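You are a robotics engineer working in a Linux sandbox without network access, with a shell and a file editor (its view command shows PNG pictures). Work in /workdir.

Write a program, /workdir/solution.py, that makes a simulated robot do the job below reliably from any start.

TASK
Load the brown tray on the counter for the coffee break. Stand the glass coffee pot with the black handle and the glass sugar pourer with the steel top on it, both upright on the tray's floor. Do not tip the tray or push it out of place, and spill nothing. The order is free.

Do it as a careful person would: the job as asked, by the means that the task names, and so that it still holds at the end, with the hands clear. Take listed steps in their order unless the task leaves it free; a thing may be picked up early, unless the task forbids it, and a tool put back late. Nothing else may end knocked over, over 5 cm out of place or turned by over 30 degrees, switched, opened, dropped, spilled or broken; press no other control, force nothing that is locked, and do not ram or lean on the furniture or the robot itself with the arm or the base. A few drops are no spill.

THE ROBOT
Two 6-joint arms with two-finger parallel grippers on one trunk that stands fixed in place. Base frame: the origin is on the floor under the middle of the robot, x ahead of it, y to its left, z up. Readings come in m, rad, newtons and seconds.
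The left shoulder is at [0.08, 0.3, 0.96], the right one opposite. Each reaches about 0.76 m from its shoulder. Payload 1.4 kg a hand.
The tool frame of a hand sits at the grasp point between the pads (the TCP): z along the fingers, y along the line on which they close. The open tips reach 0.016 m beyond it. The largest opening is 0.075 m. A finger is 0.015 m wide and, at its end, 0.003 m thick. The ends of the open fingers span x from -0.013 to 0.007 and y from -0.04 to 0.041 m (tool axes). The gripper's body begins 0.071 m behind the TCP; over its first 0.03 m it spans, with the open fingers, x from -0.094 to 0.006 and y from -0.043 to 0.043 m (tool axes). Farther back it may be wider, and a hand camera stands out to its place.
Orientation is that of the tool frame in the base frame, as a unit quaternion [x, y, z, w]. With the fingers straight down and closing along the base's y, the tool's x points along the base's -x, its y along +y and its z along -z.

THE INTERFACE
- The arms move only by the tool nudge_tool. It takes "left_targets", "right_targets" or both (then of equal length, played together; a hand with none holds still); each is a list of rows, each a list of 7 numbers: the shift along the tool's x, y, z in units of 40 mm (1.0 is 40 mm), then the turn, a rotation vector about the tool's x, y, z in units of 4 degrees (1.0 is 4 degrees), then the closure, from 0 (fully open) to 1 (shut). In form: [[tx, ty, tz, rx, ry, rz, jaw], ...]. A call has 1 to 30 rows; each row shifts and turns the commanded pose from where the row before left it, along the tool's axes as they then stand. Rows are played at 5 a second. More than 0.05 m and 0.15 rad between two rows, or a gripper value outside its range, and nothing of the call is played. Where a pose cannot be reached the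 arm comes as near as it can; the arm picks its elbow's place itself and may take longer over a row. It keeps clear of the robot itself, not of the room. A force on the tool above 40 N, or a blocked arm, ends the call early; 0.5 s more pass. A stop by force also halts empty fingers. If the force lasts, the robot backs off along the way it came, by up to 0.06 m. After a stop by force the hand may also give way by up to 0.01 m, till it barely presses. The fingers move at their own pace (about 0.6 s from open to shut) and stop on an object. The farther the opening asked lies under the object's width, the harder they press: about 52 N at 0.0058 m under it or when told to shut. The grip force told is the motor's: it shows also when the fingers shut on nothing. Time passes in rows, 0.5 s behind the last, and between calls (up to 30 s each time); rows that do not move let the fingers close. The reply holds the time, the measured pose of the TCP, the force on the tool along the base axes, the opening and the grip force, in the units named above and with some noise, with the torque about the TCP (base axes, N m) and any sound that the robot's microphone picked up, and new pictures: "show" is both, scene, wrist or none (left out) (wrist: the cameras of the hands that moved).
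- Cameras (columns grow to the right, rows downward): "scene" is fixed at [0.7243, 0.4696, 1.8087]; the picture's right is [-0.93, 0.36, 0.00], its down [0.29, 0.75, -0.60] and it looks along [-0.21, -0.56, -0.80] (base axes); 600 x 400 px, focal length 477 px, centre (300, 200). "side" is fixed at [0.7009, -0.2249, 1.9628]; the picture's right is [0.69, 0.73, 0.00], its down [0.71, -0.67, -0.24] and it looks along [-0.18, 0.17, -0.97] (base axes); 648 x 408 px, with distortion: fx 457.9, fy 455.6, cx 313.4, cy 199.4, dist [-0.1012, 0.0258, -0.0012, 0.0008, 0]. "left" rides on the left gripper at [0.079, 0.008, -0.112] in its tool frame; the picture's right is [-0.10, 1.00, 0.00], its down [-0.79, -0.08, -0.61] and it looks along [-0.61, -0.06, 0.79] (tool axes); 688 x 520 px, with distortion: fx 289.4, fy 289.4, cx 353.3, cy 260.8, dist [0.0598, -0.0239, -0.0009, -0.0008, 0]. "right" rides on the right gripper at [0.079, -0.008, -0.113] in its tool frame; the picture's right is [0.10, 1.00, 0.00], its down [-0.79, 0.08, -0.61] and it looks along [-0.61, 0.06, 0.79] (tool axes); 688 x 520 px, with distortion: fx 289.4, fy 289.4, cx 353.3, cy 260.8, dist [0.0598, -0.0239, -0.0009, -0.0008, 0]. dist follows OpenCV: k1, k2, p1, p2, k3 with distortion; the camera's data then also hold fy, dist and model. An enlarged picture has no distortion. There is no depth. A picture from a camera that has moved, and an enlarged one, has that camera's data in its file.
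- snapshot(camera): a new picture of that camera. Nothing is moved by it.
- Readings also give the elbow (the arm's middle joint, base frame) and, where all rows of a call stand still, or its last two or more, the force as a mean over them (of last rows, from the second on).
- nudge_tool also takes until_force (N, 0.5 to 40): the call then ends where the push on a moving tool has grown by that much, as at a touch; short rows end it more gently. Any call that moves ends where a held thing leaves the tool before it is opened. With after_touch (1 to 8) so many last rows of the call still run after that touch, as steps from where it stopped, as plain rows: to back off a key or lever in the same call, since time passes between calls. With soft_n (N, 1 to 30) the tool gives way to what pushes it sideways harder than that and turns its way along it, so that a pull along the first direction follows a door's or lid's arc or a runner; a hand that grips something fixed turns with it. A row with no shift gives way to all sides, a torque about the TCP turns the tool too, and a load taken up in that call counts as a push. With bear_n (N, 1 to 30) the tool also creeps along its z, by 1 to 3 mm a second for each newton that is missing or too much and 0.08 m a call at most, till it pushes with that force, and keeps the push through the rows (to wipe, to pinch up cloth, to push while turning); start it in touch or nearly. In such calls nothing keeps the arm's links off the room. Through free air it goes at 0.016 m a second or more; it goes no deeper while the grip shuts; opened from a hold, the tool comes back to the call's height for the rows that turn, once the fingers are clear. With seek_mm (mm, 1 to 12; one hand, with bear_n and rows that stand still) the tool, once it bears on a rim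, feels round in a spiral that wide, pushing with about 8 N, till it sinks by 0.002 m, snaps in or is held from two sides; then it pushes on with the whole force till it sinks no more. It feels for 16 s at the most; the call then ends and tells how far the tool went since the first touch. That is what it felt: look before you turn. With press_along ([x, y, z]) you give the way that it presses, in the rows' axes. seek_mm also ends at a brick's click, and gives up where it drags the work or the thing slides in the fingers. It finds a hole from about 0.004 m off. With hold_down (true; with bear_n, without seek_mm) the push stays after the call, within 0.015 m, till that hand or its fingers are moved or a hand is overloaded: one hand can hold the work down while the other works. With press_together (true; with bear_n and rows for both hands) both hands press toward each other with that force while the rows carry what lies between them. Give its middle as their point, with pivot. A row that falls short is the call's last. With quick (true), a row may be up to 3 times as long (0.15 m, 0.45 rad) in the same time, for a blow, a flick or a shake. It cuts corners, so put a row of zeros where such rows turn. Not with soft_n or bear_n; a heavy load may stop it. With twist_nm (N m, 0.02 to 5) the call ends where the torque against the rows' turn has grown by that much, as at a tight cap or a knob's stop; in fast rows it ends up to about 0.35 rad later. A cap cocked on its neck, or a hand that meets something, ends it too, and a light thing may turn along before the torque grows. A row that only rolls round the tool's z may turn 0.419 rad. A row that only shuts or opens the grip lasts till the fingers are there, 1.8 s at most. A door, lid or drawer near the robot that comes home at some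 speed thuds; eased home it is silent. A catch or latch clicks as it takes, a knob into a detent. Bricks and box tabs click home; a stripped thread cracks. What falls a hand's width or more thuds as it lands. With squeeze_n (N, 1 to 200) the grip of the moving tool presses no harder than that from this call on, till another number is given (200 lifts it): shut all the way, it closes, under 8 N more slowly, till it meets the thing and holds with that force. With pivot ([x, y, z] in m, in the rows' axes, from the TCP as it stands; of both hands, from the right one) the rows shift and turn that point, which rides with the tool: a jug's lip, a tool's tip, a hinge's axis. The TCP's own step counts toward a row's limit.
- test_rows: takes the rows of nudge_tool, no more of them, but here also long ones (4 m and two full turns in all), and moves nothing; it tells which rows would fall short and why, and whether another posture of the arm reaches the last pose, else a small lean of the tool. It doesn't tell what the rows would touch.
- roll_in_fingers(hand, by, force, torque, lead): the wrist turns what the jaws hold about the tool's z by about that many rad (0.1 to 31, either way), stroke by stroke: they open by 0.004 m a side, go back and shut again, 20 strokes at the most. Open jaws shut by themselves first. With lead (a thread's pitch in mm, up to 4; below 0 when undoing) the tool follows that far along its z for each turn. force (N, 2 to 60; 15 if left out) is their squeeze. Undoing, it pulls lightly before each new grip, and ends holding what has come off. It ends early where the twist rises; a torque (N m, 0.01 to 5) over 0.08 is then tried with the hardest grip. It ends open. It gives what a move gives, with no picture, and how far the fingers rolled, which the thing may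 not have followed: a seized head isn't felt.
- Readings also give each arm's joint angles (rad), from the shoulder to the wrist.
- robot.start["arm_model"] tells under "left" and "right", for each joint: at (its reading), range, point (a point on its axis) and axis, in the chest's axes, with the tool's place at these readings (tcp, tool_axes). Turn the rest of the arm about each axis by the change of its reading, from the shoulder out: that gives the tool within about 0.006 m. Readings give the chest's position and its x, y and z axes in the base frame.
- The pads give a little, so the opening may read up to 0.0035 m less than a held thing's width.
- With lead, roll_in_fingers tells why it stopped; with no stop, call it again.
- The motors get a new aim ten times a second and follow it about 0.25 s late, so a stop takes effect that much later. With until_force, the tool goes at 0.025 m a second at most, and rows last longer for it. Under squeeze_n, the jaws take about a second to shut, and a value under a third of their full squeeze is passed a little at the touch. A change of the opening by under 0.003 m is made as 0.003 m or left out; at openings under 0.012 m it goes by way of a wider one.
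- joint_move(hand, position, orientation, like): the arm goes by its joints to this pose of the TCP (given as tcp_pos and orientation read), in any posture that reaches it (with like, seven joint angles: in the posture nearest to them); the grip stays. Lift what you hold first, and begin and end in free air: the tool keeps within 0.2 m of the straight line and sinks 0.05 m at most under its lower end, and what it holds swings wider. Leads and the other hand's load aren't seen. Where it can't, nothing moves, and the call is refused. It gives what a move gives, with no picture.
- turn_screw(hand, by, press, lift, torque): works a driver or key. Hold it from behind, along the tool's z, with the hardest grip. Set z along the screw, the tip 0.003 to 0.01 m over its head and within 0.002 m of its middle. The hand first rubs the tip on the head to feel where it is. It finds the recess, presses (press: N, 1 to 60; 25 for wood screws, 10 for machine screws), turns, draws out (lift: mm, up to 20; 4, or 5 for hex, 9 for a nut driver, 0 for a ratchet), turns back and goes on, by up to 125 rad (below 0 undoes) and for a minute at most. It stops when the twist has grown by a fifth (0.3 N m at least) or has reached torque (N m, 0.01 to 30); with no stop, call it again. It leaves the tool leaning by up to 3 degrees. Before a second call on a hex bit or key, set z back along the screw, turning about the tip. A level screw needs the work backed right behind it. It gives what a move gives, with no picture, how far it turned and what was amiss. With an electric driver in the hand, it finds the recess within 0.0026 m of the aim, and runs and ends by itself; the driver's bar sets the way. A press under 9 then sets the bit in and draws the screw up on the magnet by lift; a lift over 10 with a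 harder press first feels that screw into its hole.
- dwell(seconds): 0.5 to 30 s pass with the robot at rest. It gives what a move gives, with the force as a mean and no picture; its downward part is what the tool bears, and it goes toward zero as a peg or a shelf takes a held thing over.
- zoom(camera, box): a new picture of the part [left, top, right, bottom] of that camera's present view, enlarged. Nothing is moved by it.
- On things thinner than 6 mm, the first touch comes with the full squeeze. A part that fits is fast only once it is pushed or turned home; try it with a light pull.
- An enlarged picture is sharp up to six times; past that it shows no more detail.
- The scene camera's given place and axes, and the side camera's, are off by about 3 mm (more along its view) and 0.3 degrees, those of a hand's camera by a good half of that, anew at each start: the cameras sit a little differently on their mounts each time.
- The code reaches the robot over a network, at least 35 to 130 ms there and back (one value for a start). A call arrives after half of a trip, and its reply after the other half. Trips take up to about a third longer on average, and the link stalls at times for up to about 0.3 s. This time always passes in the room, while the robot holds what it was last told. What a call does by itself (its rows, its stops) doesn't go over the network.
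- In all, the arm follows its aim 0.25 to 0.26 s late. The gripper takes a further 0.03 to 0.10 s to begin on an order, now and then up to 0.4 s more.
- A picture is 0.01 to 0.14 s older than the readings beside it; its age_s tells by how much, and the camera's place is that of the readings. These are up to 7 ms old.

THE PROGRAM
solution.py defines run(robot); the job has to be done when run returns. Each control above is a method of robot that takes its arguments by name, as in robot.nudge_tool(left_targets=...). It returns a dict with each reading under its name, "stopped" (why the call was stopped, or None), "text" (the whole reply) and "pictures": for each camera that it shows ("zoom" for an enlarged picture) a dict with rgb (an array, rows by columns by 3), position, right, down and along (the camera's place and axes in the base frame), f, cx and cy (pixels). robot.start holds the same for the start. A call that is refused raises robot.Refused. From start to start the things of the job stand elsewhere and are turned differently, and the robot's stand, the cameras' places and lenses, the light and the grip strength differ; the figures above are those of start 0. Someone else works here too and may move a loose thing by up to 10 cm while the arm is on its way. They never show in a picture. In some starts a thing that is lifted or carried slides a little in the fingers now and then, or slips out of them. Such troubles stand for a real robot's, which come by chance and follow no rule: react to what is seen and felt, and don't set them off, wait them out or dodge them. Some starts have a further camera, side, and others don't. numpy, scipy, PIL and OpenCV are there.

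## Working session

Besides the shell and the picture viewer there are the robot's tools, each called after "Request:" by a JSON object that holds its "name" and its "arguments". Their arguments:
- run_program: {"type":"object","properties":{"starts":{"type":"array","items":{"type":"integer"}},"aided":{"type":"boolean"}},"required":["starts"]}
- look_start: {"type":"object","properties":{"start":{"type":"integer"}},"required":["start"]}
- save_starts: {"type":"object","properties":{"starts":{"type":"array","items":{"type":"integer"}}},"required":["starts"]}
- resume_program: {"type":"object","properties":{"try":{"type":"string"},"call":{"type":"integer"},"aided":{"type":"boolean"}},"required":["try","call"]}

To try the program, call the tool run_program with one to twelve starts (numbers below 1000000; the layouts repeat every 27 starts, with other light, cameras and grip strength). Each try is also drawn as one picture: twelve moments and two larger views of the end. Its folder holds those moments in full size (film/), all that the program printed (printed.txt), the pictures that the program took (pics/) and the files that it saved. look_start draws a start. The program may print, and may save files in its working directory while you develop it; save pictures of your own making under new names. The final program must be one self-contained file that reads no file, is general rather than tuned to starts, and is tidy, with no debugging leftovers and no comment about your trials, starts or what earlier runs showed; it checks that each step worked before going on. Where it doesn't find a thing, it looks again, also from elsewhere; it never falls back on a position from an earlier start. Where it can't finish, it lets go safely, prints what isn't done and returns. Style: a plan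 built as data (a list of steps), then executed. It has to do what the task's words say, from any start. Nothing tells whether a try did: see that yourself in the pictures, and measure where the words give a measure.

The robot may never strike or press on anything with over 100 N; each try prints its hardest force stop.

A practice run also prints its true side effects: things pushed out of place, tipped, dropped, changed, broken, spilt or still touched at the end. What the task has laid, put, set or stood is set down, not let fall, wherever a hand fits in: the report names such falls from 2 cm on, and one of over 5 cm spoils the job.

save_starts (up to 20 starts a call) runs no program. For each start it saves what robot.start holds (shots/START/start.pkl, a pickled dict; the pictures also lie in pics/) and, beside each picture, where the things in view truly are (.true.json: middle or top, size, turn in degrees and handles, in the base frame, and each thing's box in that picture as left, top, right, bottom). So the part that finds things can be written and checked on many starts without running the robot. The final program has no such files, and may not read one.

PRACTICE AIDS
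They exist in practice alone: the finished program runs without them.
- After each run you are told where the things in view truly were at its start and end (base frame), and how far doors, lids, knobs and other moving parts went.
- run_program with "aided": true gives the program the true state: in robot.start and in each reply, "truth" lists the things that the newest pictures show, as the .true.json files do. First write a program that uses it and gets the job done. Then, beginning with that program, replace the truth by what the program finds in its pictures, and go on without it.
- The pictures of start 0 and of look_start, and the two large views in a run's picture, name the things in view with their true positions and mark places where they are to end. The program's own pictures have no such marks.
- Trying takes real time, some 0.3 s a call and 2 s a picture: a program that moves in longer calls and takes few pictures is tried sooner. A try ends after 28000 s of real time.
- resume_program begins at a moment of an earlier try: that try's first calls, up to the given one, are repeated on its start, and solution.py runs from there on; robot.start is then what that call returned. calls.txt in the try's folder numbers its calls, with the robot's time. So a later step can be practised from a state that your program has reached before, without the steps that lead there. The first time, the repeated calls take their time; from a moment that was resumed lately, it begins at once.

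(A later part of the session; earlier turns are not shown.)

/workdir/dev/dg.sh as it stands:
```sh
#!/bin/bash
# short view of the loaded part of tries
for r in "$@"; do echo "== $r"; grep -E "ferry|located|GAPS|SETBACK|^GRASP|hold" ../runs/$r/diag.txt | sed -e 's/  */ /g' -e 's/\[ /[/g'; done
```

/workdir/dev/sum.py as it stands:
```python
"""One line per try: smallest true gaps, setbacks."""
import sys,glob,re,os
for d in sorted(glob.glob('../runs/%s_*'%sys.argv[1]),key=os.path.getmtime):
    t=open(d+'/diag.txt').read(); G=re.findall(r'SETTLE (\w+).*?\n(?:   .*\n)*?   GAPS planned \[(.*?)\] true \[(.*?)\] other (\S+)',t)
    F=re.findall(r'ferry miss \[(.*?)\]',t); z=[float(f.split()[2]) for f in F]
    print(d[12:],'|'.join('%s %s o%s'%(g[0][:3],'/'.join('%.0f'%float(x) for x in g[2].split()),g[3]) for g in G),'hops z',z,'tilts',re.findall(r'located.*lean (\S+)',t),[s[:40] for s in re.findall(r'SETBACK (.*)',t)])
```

Request:
{"name": "run_program", "arguments": {"starts": [54,55,56,57,59,60,62,63,64,65,66,67], "aided": true}}

```text
start 54: the program ran to its end; ended at 152 s after 89 calls; force stops 0; side effects: none; picture: runs/031_start54/film.png
truly, at the start (base frame, m): glass carafe middle [0.652, 0.14, 0.982], turned 180.0 degrees; fruit tray middle [0.683, -0.11, 0.925], turned 106.0 degrees; sugar pourer middle [0.647, -0.36, 0.977], turned 160.0 degrees; dishwasher start key middle [0.524, -0.156, 0.826], slid to -0.0 (shut 0.0, open 0.002); dishwasher cancel key middle [0.524, -0.086, 0.826], slid to -0.0 (shut 0.0, open 0.002)
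truly, at the end (base frame, m): glass carafe middle [0.667, -0.063, 0.986], turned 168.0 degrees; fruit tray middle [0.683, -0.11, 0.925], turned 106.0 degrees; sugar pourer middle [0.658, -0.172, 0.981], turned -164.0 degrees; dishwasher start key middle [0.524, -0.156, 0.826], slid to -0.0 (shut 0.0, open 0.002); dishwasher cancel key middle [0.524, -0.086, 0.826], slid to -0.0 (shut 0.0, open 0.002)
truly, parts that move: dishwasher start key slides from 0 (shut) to 2 (open) mm: -0 at the start, -0 to -0 on the way, -0 at the end; dishwasher cancel key slides from 0 (shut) to 2 (open) mm: -0 at the start, -0 to -0 on the way, -0 at the end; carafe brewer lid turns from 0 (shut) to 75 (open) degrees: -0 at the start, -0 to -0 on the way, -0 at the end; carafe brewer twelve oz key slides from 0 (shut) to 2 (open) mm: -0 at the start, -0 to -0 on the way, -0 at the end; carafe brewer sixteen oz key slides from 0 (shut) to 2 (open) mm: -0 at the start, -0 to -0 on the way, -0 at the end; carafe brewer twenty-two oz key slides from 0 (shut) to 2 (open) mm: -0 at the start, -0 to -0 on the way, -0 at the end; pod brewer lid turns from 0 (shut) to 75 (open) degrees: -0 at the start, -0 to -0 on the way, -0 at the end; pod brewer six oz key slides from 0 (shut) to 2 (open) mm: -0 at the start, -0 to -0 on the way, -0 at the end
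Both things stand on the tray.

start 55: the program ran to its end; ended at 185 s after 111 calls; force stops 0; side effects: none; picture: runs/031_start55/film.png
truly, at the start (base frame, m): glass carafe middle [0.602, 0.19, 0.982], turned 180.0 degrees; fruit tray middle [0.622, -0.036, 0.925], turned -20.0 degrees; sugar pourer middle [0.717, -0.29, 0.977], turned -114.0 degrees; dishwasher start key middle [0.474, -0.106, 0.826], slid to -0.0 (shut 0.0, open 0.002); dishwasher cancel key middle [0.474, -0.036, 0.826], slid to -0.0 (shut 0.0, open 0.002)
truly, at the end (base frame, m): glass carafe middle [0.635, -0.007, 0.986], turned 143.0 degrees; fruit tray middle [0.622, -0.036, 0.925], turned -20.0 degrees; sugar pourer middle [0.555, -0.06, 0.981], turned -82.0 degrees; dishwasher start key middle [0.474, -0.106, 0.826], slid to -0.0 (shut 0.0, open 0.002); dishwasher cancel key middle [0.474, -0.036, 0.826], slid to -0.0 (shut 0.0, open 0.002)
truly, parts that move: dishwasher start key slides from 0 (shut) to 2 (open) mm: -0 at the start, -0 to -0 on the way, -0 at the end; dishwasher cancel key slides from 0 (shut) to 2 (open) mm: -0 at the start, -0 to -0 on the way, -0 at the end; carafe brewer lid turns from 0 (shut) to 75 (open) degrees: -0 at the start, -0 to -0 on the way, -0 at the end; pod brewer lid turns from 0 (shut) to 75 (open) degrees: -0 at the start, -0 to -0 on the way, -0 at the end; pod carousel rack turns from 0 (shut) to 360 (open) degrees: -0 at the start, -0 to -0 on the way, -0 at the end; kitchen sink tap turns from 0 (shut) to 35 (open) degrees: -0 at the start, -0 to -0 on the way, -0 at the end
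approach: the sugar pourer has moved
Both things stand on the tray.

start 56: the program ran to its end; ended at 163 s after 101 calls; force stops 0; side effects: none; picture: runs/031_start56/film.png
truly, at the start (base frame, m): glass carafe middle [0.602, 0.14, 0.982], turned 180.0 degrees; fruit tray middle [0.61, -0.072, 0.925], turned -173.0 degrees; sugar pourer middle [0.662, -0.303, 0.977], turned -25.0 degrees; dishwasher start key middle [0.474, -0.156, 0.826], slid to -0.0 (shut 0.0, open 0.002); dishwasher cancel key middle [0.474, -0.086, 0.826], slid to -0.0 (shut 0.0, open 0.002)
truly, at the end (base frame, m): glass carafe middle [0.612, -0.039, 0.986], turned 166.0 degrees; fruit tray middle [0.61, -0.072, 0.925], turned -173.0 degrees; sugar pourer middle [0.563, -0.124, 0.981], turned -17.0 degrees; dishwasher start key middle [0.474, -0.156, 0.826], slid to -0.0 (shut 0.0, open 0.002); dishwasher cancel key middle [0.474, -0.086, 0.826], slid to -0.0 (shut 0.0, open 0.002)
truly, parts that move: dishwasher start key slides from 0 (shut) to 2 (open) mm: -0 at the start, -0 to -0 on the way, -0 at the end; dishwasher cancel key slides from 0 (shut) to 2 (open) mm: -0 at the start, -0 to -0 on the way, -0 at the end; carafe brewer lid turns from 0 (shut) to 75 (open) degrees: -0 at the start, -0 to -0 on the way, -0 at the end; carafe brewer twelve oz key slides from 0 (shut) to 2 (open) mm: -0 at the start, -0 to -0 on the way, -0 at the end; carafe brewer sixteen oz key slides from 0 (shut) to 2 (open) mm: -0 at the start, -0 to -0 on the way, -0 at the end; carafe brewer twenty-two oz key slides from 0 (shut) to 2 (open) mm: -0 at the start, -0 to -0 on the way, -0 at the end; pod brewer lid turns from 0 (shut) to 75 (open) degrees: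 -0 at the start, -0 to -0 on the way, -0 at the end; pod brewer six oz key slides from 0 (shut) to 2 (open) mm: -0 at the start, -0 to -0 on the way, -0 at the end
approach: the sugar pourer has moved
Both things stand on the tray.

start 57: the program ran to its end; ended at 182 s after 107 calls; force stops 0; side effects: none; picture: runs/031_start57/film.png
truly, at the start (base frame, m): glass carafe middle [0.602, 0.19, 0.982], turned 180.0 degrees; fruit tray middle [0.64, -0.03, 0.925], turned -90.0 degrees; sugar pourer middle [0.689, -0.225, 0.977], turned -28.0 degrees; dishwasher start key middle [0.474, -0.106, 0.826], slid to -0.0 (shut 0.0, open 0.002); dishwasher cancel key middle [0.474, -0.036, 0.826], slid to -0.0 (shut 0.0, open 0.002)
truly, at the end (base frame, m): glass carafe middle [0.644, 0.015, 0.986], turned 151.0 degrees; fruit tray middle [0.64, -0.03, 0.925], turned -90.0 degrees; sugar pourer middle [0.598, -0.086, 0.981], turned -7.0 degrees; dishwasher start key middle [0.474, -0.106, 0.826], slid to -0.0 (shut 0.0, open 0.002); dishwasher cancel key middle [0.474, -0.036, 0.826], slid to -0.0 (shut 0.0, open 0.002)
truly, parts that move: dishwasher start key slides from 0 (shut) to 2 (open) mm: -0 at the start, -0 to -0 on the way, -0 at the end; dishwasher cancel key slides from 0 (shut) to 2 (open) mm: -0 at the start, -0 to -0 on the way, -0 at the end; carafe brewer lid turns from 0 (shut) to 75 (open) degrees: -0 at the start, -0 to -0 on the way, -0 at the end; carafe brewer sixteen oz key slides from 0 (shut) to 2 (open) mm: -0 at the start, -0 to -0 on the way, -0 at the end; carafe brewer twenty-two oz key slides from 0 (shut) to 2 (open) mm: -0 at the start, -0 to -0 on the way, -0 at the end; pod brewer lid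 turns from 0 (shut) to 75 (open) degrees: -0 at the start, -0 to -0 on the way, -0 at the end; pod brewer six oz key slides from 0 (shut) to 2 (open) mm: -0 at the start, -0 to -0 on the way, -0 at the end; pod brewer eight oz key slides from 0 (shut) to 2 (open) mm: -0 at the start, -0 to -0 on the way, -0 at the end
approach: the sugar pourer has moved
Both things stand on the tray.

start 59: the program ran to its end; ended at 163 s after 98 calls; force stops 0; side effects: none; picture: runs/031_start59/film.png
truly, at the start (base frame, m): glass carafe middle [0.602, 0.14, 0.982], turned 180.0 degrees; fruit tray middle [0.616, -0.094, 0.925], turned -7.0 degrees; sugar pourer middle [0.564, -0.356, 0.977], turned -140.0 degrees; dishwasher start key middle [0.474, -0.156, 0.826], slid to -0.0 (shut 0.0, open 0.002); dishwasher cancel key middle [0.474, -0.086, 0.826], slid to -0.0 (shut 0.0, open 0.002)
truly, at the end (base frame, m): glass carafe middle [0.626, -0.065, 0.986], turned 153.0 degrees; fruit tray middle [0.616, -0.094, 0.925], turned -7.0 degrees; sugar pourer middle [0.561, -0.135, 0.981], turned -111.0 degrees; dishwasher start key middle [0.474, -0.156, 0.826], slid to -0.0 (shut 0.0, open 0.002); dishwasher cancel key middle [0.474, -0.086, 0.826], slid to -0.0 (shut 0.0, open 0.002)
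truly, parts that move: dishwasher start key slides from 0 (shut) to 2 (open) mm: -0 at the start, -0 to -0 on the way, -0 at the end; dishwasher cancel key slides from 0 (shut) to 2 (open) mm: -0 at the start, -0 to -0 on the way, -0 at the end; carafe brewer lid turns from 0 (shut) to 75 (open) degrees: -0 at the start, -0 to -0 on the way, -0 at the end; carafe brewer twelve oz key slides from 0 (shut) to 2 (open) mm: -0 at the start, -0 to -0 on the way, -0 at the end; carafe brewer sixteen oz key slides from 0 (shut) to 2 (open) mm: -0 at the start, -0 to -0 on the way, -0 at the end; carafe brewer twenty-two oz key slides from 0 (shut) to 2 (open) mm: -0 at the start, -0 to -0 on the way, -0 at the end; pod brewer lid turns from 0 (shut) to 75 (open) degrees: -0 at the start, -0 to -0 on the way, -0 at the end; pod brewer six oz key slides from 0 (shut) to 2 (open) mm: -0 at the start, -0 to -0 on the way, -0 at the end
Both things stand on the tray.

start 60: the program ran to its end; ended at 148 s after 89 calls; force stops 0; side effects: none; picture: runs/031_start60/film.png
truly, at the start (base frame, m): glass carafe middle [0.602, 0.19, 0.982], turned 180.0 degrees; fruit tray middle [0.662, -0.014, 0.925], turned -89.0 degrees; sugar pourer middle [0.614, -0.352, 0.977], turned -18.0 degrees; dishwasher start key middle [0.474, -0.106, 0.826], slid to -0.0 (shut 0.0, open 0.002); dishwasher cancel key middle [0.474, -0.036, 0.826], slid to -0.0 (shut 0.0, open 0.002)
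truly, at the end (base frame, m): glass carafe middle [0.664, 0.026, 0.986], turned 153.0 degrees; fruit tray middle [0.662, -0.014, 0.925], turned -89.0 degrees; sugar pourer middle [0.618, -0.072, 0.981], turned 12.0 degrees; dishwasher start key middle [0.474, -0.106, 0.826], slid to -0.0 (shut 0.0, open 0.002); dishwasher cancel key middle [0.474, -0.036, 0.826], slid to -0.0 (shut 0.0, open 0.002)
truly, parts that move: dishwasher start key slides from 0 (shut) to 2 (open) mm: -0 at the start, -0 to -0 on the way, -0 at the end; dishwasher cancel key slides from 0 (shut) to 2 (open) mm: -0 at the start, -0 to -0 on the way, -0 at the end; carafe brewer lid turns from 0 (shut) to 75 (open) degrees: -0 at the start, -0 to -0 on the way, -0 at the end; carafe brewer twelve oz key slides from 0 (shut) to 2 (open) mm: -0 at the start, -0 to -0 on the way, -0 at the end; carafe brewer sixteen oz key slides from 0 (shut) to 2 (open) mm: -0 at the start, -0 to -0 on the way, -0 at the end; carafe brewer twenty-two oz key slides from 0 (shut) to 2 (open) mm: -0 at the start, -0 to -0 on the way, -0 at the end; pod brewer lid turns from 0 (shut) to 75 (open) degrees: -0 at the start, -0 to -0 on the way, -0 at the end; pod brewer six oz key slides from 0 (shut) to 2 (open) mm: -0 at the start, -0 to -0 on the way, -0 at the end
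Both things stand on the tray.

start 62: the program ran to its end; ended at 142 s after 89 calls; force stops 0; side effects: none; picture: runs/031_start62/film.png
truly, at the start (base frame, m): glass carafe middle [0.602, 0.24, 0.982], turned 180.0 degrees; fruit tray middle [0.638, -0.02, 0.925], turned -171.0 degrees; sugar pourer middle [0.605, -0.234, 0.977], turned 123.0 degrees; dishwasher start key middle [0.474, -0.056, 0.826], slid to -0.0 (shut 0.0, open 0.002); dishwasher cancel key middle [0.474, 0.014, 0.826], slid to -0.0 (shut 0.0, open 0.002); spoon middle [0.726, -0.518, 0.751], turned -80.0 degrees
truly, at the end (base frame, m): glass carafe middle [0.641, 0.008, 0.986], turned 165.0 degrees; fruit tray middle [0.638, -0.02, 0.925], turned -171.0 degrees; sugar pourer middle [0.589, -0.076, 0.981], turned 142.0 degrees; dishwasher start key middle [0.474, -0.056, 0.826], slid to -0.0 (shut 0.0, open 0.002); dishwasher cancel key middle [0.474, 0.014, 0.826], slid to -0.0 (shut 0.0, open 0.002)
truly, parts that move: dishwasher start key slides from 0 (shut) to 2 (open) mm: -0 at the start, -0 to -0 on the way, -0 at the end; dishwasher cancel key slides from 0 (shut) to 2 (open) mm: -0 at the start, -0 to -0 on the way, -0 at the end; carafe brewer lid turns from 0 (shut) to 75 (open) degrees: -0 at the start, -0 to -0 on the way, -0 at the end; carafe brewer twelve oz key slides from 0 (shut) to 2 (open) mm: -0 at the start, -0 to -0 on the way, -0 at the end; carafe brewer sixteen oz key slides from 0 (shut) to 2 (open) mm: -0 at the start, -0 to -0 on the way, -0 at the end; carafe brewer twenty-two oz key slides from 0 (shut) to 2 (open) mm: -0 at the start, -0 to -0 on the way, -0 at the end; pod brewer lid turns from 0 (shut) to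 75 (open) degrees: -0 at the start, -0 to -0 on the way, -0 at the end; pod brewer six oz key slides from 0 (shut) to 2 (open) mm: -0 at the start, -0 to -0 on the way, -0 at the end
Both things stand on the tray.

start 63: the program ran to its end; ended at 139 s after 83 calls; force stops 0; side effects: none; picture: runs/031_start63/film.png
truly, at the start (base frame, m): glass carafe middle [0.602, 0.24, 0.982], turned 180.0 degrees; fruit tray middle [0.638, 0.003, 0.925], turned 179.0 degrees; sugar pourer middle [0.626, -0.193, 0.977], turned -99.0 degrees; dishwasher start key middle [0.474, -0.056, 0.826], slid to -0.0 (shut 0.0, open 0.002); dishwasher cancel key middle [0.474, 0.014, 0.826], slid to -0.0 (shut 0.0, open 0.002); spoon middle [0.726, -0.518, 0.751], turned -80.0 degrees
truly, at the end (base frame, m): glass carafe middle [0.644, 0.035, 0.986], turned 159.0 degrees; fruit tray middle [0.638, 0.003, 0.925], turned 179.0 degrees; sugar pourer middle [0.585, -0.039, 0.981], turned -81.0 degrees; dishwasher start key middle [0.474, -0.056, 0.826], slid to -0.0 (shut 0.0, open 0.002); dishwasher cancel key middle [0.474, 0.014, 0.826], slid to -0.0 (shut 0.0, open 0.002)
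truly, parts that move: dishwasher start key slides from 0 (shut) to 2 (open) mm: -0 at the start, -0 to -0 on the way, -0 at the end; dishwasher cancel key slides from 0 (shut) to 2 (open) mm: -0 at the start, -0 to -0 on the way, -0 at the end; carafe brewer lid turns from 0 (shut) to 75 (open) degrees: -0 at the start, -0 to -0 on the way, -0 at the end; carafe brewer twelve oz key slides from 0 (shut) to 2 (open) mm: -0 at the start, -0 to -0 on the way, -0 at the end; carafe brewer sixteen oz key slides from 0 (shut) to 2 (open) mm: -0 at the start, -0 to -0 on the way, -0 at the end; carafe brewer twenty-two oz key slides from 0 (shut) to 2 (open) mm: -0 at the start, -0 to -0 on the way, -0 at the end; pod brewer lid turns from 0 (shut) to 75 (open) degrees: -0 at the start, -0 to -0 on the way, -0 at the end; pod brewer six oz key slides from 0 (shut) to 2 (open) mm: -0 at the start, -0 to -0 on the way, -0 at the end
Both things stand on the tray.

start 64: the program ran to its end; ended at 243 s after 152 calls; force stops 0; side effects: none; picture: runs/031_start64/film.png
truly, at the start (base frame, m): glass carafe middle [0.602, 0.19, 0.982], turned 180.0 degrees; fruit tray middle [0.611, -0.092, 0.925], turned 4.0 degrees; sugar pourer middle [0.567, -0.274, 0.977], turned -53.0 degrees; dishwasher start key middle [0.474, -0.106, 0.826], slid to -0.0 (shut 0.0, open 0.002); dishwasher cancel key middle [0.474, -0.036, 0.826], slid to -0.0 (shut 0.0, open 0.002)
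truly, at the end (base frame, m): glass carafe middle [0.615, -0.06, 0.986], turned 166.0 degrees; fruit tray middle [0.611, -0.092, 0.925], turned 4.0 degrees; sugar pourer middle [0.561, -0.141, 0.981], turned -36.0 degrees; dishwasher start key middle [0.474, -0.106, 0.826], slid to -0.0 (shut 0.0, open 0.002); dishwasher cancel key middle [0.474, -0.036, 0.826], slid to -0.0 (shut 0.0, open 0.002)
truly, parts that move: dishwasher start key slides from 0 (shut) to 2 (open) mm: -0 at the start, -0 to -0 on the way, -0 at the end; dishwasher cancel key slides from 0 (shut) to 2 (open) mm: -0 at the start, -0 to -0 on the way, -0 at the end; carafe brewer lid turns from 0 (shut) to 75 (open) degrees: -0 at the start, -0 to -0 on the way, -0 at the end; carafe brewer sixteen oz key slides from 0 (shut) to 2 (open) mm: -0 at the start, -0 to -0 on the way, -0 at the end; carafe brewer twenty-two oz key slides from 0 (shut) to 2 (open) mm: -0 at the start, -0 to -0 on the way, -0 at the end; pod brewer lid turns from 0 (shut) to 75 (open) degrees: -0 at the start, -0 to -0 on the way, -0 at the end; pod brewer six oz key slides from 0 (shut) to 2 (open) mm: -0 at the start, -0 to -0 on the way, -0 at the end; pod brewer eight oz key slides from 0 (shut) to 2 (open) mm: -0 at the start, -0 to -0 on the way, -0 at the end
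bring_near: the coffee pot has slid in the fingers
put_in: stopped in row 9 (left hand): the held thing left the tool; the commanded pose is now the measured one
Both things stand on the tray.

start 65: the program ran to its end; ended at 181 s after 107 calls; force stops 0; side effects: none; picture: runs/031_start65/film.png
truly, at the start (base frame, m): glass carafe middle [0.602, 0.19, 0.982], turned 180.0 degrees; fruit tray middle [0.633, -0.01, 0.925], turned -179.0 degrees; sugar pourer middle [0.632, -0.193, 0.977], turned -173.0 degrees; dishwasher start key middle [0.474, -0.106, 0.826], slid to -0.0 (shut 0.0, open 0.002); dishwasher cancel key middle [0.474, -0.036, 0.826], slid to -0.0 (shut 0.0, open 0.002)
truly, at the end (base frame, m): glass carafe middle [0.644, 0.024, 0.986], turned 159.0 degrees; fruit tray middle [0.633, -0.01, 0.925], turned -179.0 degrees; sugar pourer middle [0.599, -0.062, 0.981], turned -166.0 degrees; dishwasher start key middle [0.474, -0.106, 0.826], slid to -0.0 (shut 0.0, open 0.002); dishwasher cancel key middle [0.474, -0.036, 0.826], slid to -0.0 (shut 0.0, open 0.002)
truly, parts that move: dishwasher start key slides from 0 (shut) to 2 (open) mm: -0 at the start, -0 to -0 on the way, -0 at the end; dishwasher cancel key slides from 0 (shut) to 2 (open) mm: -0 at the start, -0 to -0 on the way, -0 at the end; carafe brewer lid turns from 0 (shut) to 75 (open) degrees: -0 at the start, -0 to -0 on the way, -0 at the end; pod brewer lid turns from 0 (shut) to 75 (open) degrees: -0 at the start, -0 to -0 on the way, -0 at the end; pod carousel rack turns from 0 (shut) to 360 (open) degrees: -0 at the start, -0 to -0 on the way, -0 at the end
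approach: the sugar pourer has moved
Both things stand on the tray.

start 66: the program ran to its end; ended at 149 s after 89 calls; force stops 0; side effects: none; picture: runs/031_start66/film.png
truly, at the start (base frame, m): glass carafe middle [0.602, 0.24, 0.982], turned 180.0 degrees; fruit tray middle [0.627, 0.006, 0.925], turned 5.0 degrees; sugar pourer middle [0.606, -0.224, 0.977], turned -76.0 degrees; dishwasher start key middle [0.474, -0.056, 0.826], slid to -0.0 (shut 0.0, open 0.002); dishwasher cancel key middle [0.474, 0.014, 0.826], slid to -0.0 (shut 0.0, open 0.002)
truly, at the end (base frame, m): glass carafe middle [0.631, 0.04, 0.986], turned 167.0 degrees; fruit tray middle [0.627, 0.006, 0.925], turned 5.0 degrees; sugar pourer middle [0.575, -0.038, 0.981], turned -51.0 degrees; dishwasher start key middle [0.474, -0.056, 0.826], slid to -0.0 (shut 0.0, open 0.002); dishwasher cancel key middle [0.474, 0.014, 0.826], slid to -0.0 (shut 0.0, open 0.002)
truly, parts that move: dishwasher start key slides from 0 (shut) to 2 (open) mm: -0 at the start, -0 to -0 on the way, -0 at the end; dishwasher cancel key slides from 0 (shut) to 2 (open) mm: -0 at the start, -0 to -0 on the way, -0 at the end; carafe brewer lid turns from 0 (shut) to 75 (open) degrees: -0 at the start, -0 to -0 on the way, -0 at the end; carafe brewer twelve oz key slides from 0 (shut) to 2 (open) mm: -0 at the start, -0 to -0 on the way, -0 at the end; carafe brewer sixteen oz key slides from 0 (shut) to 2 (open) mm: -0 at the start, -0 to -0 on the way, -0 at the end; carafe brewer twenty-two oz key slides from 0 (shut) to 2 (open) mm: -0 at the start, -0 to -0 on the way, -0 at the end; pod brewer lid turns from 0 (shut) to 75 (open) degrees: -0 at the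 start, -0 to -0 on the way, -0 at the end; pod brewer six oz key slides from 0 (shut) to 2 (open) mm: -0 at the start, -0 to -0 on the way, -0 at the end
Both things stand on the tray.

start 67: the program ran to its end; ended at 184 s after 115 calls; force stops 0; side effects: none; picture: runs/031_start67/film.png
truly, at the start (base frame, m): glass carafe middle [0.602, 0.19, 0.982], turned 180.0 degrees; fruit tray middle [0.626, -0.051, 0.925], turned -169.0 degrees; sugar pourer middle [0.567, -0.355, 0.977], turned 3.0 degrees; dishwasher start key middle [0.474, -0.106, 0.826], slid to -0.0 (shut 0.0, open 0.002); dishwasher cancel key middle [0.474, -0.036, 0.826], slid to -0.0 (shut 0.0, open 0.002)
truly, at the end (base frame, m): glass carafe middle [0.629, -0.018, 0.986], turned 170.0 degrees; fruit tray middle [0.626, -0.051, 0.925], turned -170.0 degrees; sugar pourer middle [0.58, -0.101, 0.981], turned 33.0 degrees; dishwasher start key middle [0.474, -0.106, 0.826], slid to -0.0 (shut 0.0, open 0.002); dishwasher cancel key middle [0.474, -0.036, 0.826], slid to -0.0 (shut 0.0, open 0.002)
truly, parts that move: dishwasher start key slides from 0 (shut) to 2 (open) mm: -0 at the start, -0 to -0 on the way, -0 at the end; dishwasher cancel key slides from 0 (shut) to 2 (open) mm: -0 at the start, -0 to -0 on the way, -0 at the end; carafe brewer lid turns from 0 (shut) to 75 (open) degrees: -0 at the start, -0 to -0 on the way, -0 at the end; carafe brewer sixteen oz key slides from 0 (shut) to 2 (open) mm: -0 at the start, -0 to -0 on the way, -0 at the end; carafe brewer twelve oz key slides from 0 (shut) to 2 (open) mm: -0 at the start, -0 to -0 on the way, -0 at the end; carafe brewer twenty-two oz key slides from 0 (shut) to 2 (open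) mm: -0 at the start, -0 to -0 on the way, -0 at the end; pod brewer lid turns from 0 (shut) to 75 (open) degrees: -0 at the start, -0 to -0 on the way, -0 at the end; pod brewer six oz key slides from 0 (shut) to 2 (open) mm: -0 at the start, -0 to -0 on the way, -0 at the end
approach: the coffee pot has moved
Both things stand on the tray.
```

```bash
cd /workdir/dev && mkdir -p v5 && cp vision.py arm.py job.py trailer.py mock.py v5/ && python3 sum.py 031; ./dg.sh 031_start64 | cut -c1-140| head -16; ./dg.sh 031_start67 | cut -c1-140 | head -16
```

```text
start63 cof 15/17 o128|sug 18/19 o17 hops z [-2.8, -3.9] tilts ['1.1/2', '0.9/1'] []
start54 cof 12/14 o202|sug 20/21 o16 hops z [0.6, -0.4, -1.2] tilts ['0.6/0', '0.5/0', '0.3/1'] []
start60 cof 22/9 o280|sug 16/17 o18 hops z [1.6, -0.3, -0.2] tilts ['0.7/1', '0.3/1', '0.2/1'] []
start62 cof 14/23 o150|sug 15/14 o19 hops z [-0.7, 0.6, 0.1] tilts ['0.6/0', '0.2/1', '0.2/0'] []
start56 cof 15/15 o166|sug 19/16 o18 hops z [-2.7, -2.4] tilts ['0.3/1', '0.3/0'] ['the sugar pourer has moved [] err [-11.8']
start66 cof 12/13 o170|sug 15/23 o19 hops z [-0.1, -0.0, -1.7] tilts ['0.4/0', '0.3/0', '0.3/0'] []
start65 cof 9/15 o117|sug 39/13 o10 hops z [-0.5, -64.4] tilts ['0.5/0', '6.0/7', '0.3/1'] ['the sugar pourer has moved [] err [-49.7']
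start59 cof 14/18 o198|sug 23/17 o13 hops z [0.4, -4.0, -7.6] tilts ['0.6/1', '1.0/1', '4.0/3', '0.3/1'] []
start55 cof 17/16 o178|sug 17/18 o17 hops z [-0.3, -1.6, -2.4] tilts ['0.3/1', '0.3/0', '0.4/1'] ['the sugar pourer has moved [] err [ 5.2 ']
start67 cof 12/16 o251|sug 18/22 o17 hops z [0.3, 0.2, 0.0] tilts ['0.3/0', '0.3/0', '0.3/1'] ['the coffee pot has moved [] err [-42.8  ']
start57 cof 17/8 o134|sug 16/19 o21 hops z [-1.1, -3.1] tilts ['0.4/1', '0.2/0'] ['the sugar pourer has moved [] err [-58. ']
start64 cof 0/-150 o287|cof 13/15 o128|sug 19/17 o19 hops z [-34.2, -1.4, -0.3] tilts ['0.6/0', '1.0/1', '0.3/0'] ['the coffee pot has slid in the fingers [', 'stopped in row 9 (left hand): the held t']
== 031_start64
GRASP coffee pot #30
 hold L0.56 L0.57 d [0. 0. 0. 0. 0.] w 0.0157 err [-1.2 3.2 -0.1] yaw 0.2 lean 0.9/0 foot 0.910
 ferry miss [-9.1 -2.1 -34.2 2.1 5.8 -1. ] dr 29 len 89 #38
 hold L0.27 L0.24 0.67 d [-12.6 3.1 -42.8 2. 6.4] w 0.0176 err [0.4 2.8 -1.5] yaw -0.3 lean 0.6/0 foot 0.910
 located err [0.3 3.9 0.2] yaw -0.3 lean 0.6/0 foot 0.910 to spot [-0.7 -165.8]
 GAPS planned [16. 15.8] true [0.4 -149.6] other 287 tray err [3.7 4. 0. ] yaw 
 SETBACK the coffee pot has slid in the fingers [] err [0.3 3.9 0.2] yaw -0.3 lean 0.6/0 foot 0.910
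GRASP coffee pot #69
 hold L0.18 L0.48 0.44 d [0. 0. 0. 0. 0.] w 0.0158 err [-0.9 2.9 -0.4] yaw -1.1 lean 0.7/0 foot 0.910
 SETBACK stopped in row 9 (left hand): the held thing left the tool; the commanded pose is now the measured one [] err [23.2 4.4 -0.4] yaw -
GRASP coffee pot #100
 hold L0.55 L0.55 d [0. 0. 0. 0. 0.] w 0.0159 err [-0.3 2.9 -0.1] yaw -0.6 lean 0.8/0 foot 0.910
 ferry miss [-1.2 0.3 -1.4 0.3 0.6 0. ] dr 91 len 157 #107
 hold L0.42 L0.47 0.46 d [-0.4 -0.3 -0.7 -0.1 1.5] w 0.0157 err [2.3 2.1 -1. ] yaw -0.0 lean 1.0/1 foot 0.914
 located err [-0.6 4.2 -1.6] yaw -0.0 lean 1.0/1 foot 0.914 to spot [0.9 -0.8]
== 031_start67
 SETBACK the coffee pot has moved [] err [-42.8 34.7 -0.5] yaw -2.9 lean 0.0/0 foot 0.910
GRASP coffee pot #55
 hold L0.57 L0.57 d [0. 0. 0. 0. 0.] w 0.0156 err [-0.3 2.4 -0.1] yaw -0.4 lean 0.2/0 foot 0.910
 ferry miss [-0.4 -0.1 0.3 0.2 0.3 -0.1] dr 48 len 168 #62
 hold L0.50 L0.51 d [0. -0.2 0.8 -0.1 0.4] w 0.0156 err [-0.8 1.4 0.3] yaw -0.4 lean 0.3/0 foot 0.913
 located err [-0.2 1.6 -0.3] yaw -0.4 lean 0.3/0 foot 0.913 to spot [-1.5 0.2]
 GAPS planned [16. 17.] true [11.6 15.6] other 251 tray err [2.8 3.5 0. ] yaw 
 GAPS planned [16. 17.] true [11.6 15.6] other 251 tray err [2.8 3.5 0. ] yaw 
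GRASP sugar pourer #88
 hold L0.68 L0.67 d [0. 0. 0. 0. 0.] w 0.0612 err [2.9 1.8 0.4] yaw 0.0 lean 0.0/0 foot 0.910
 ferry miss [0.3 -1. 0.2 -0.2 -0.2 0.1] dr 10 len 132 #95
 hold L0.58 L0.58 d [-0.2 0.2 -0.2 0. -0.2] w 0.0612 err [2.7 0.2 -0.9] yaw 0.0 lean 0.3/0 foot 0.910
 located err [2.3 1.4 -0.4] yaw 0.0 lean 0.3/0 foot 0.910 to spot [7. 118.3]
 ferry miss [0.4 -0.4 0. -0.1 -0.2 0.2] dr 38 len 119 #103
 hold L0.58 L0.58 d [-0.3 -0.8 0.3 0.1 0.1] w 0.0612 err [1.3 -0.5 -0.2] yaw 0.0 lean 0.3/1 foot 0.914
```

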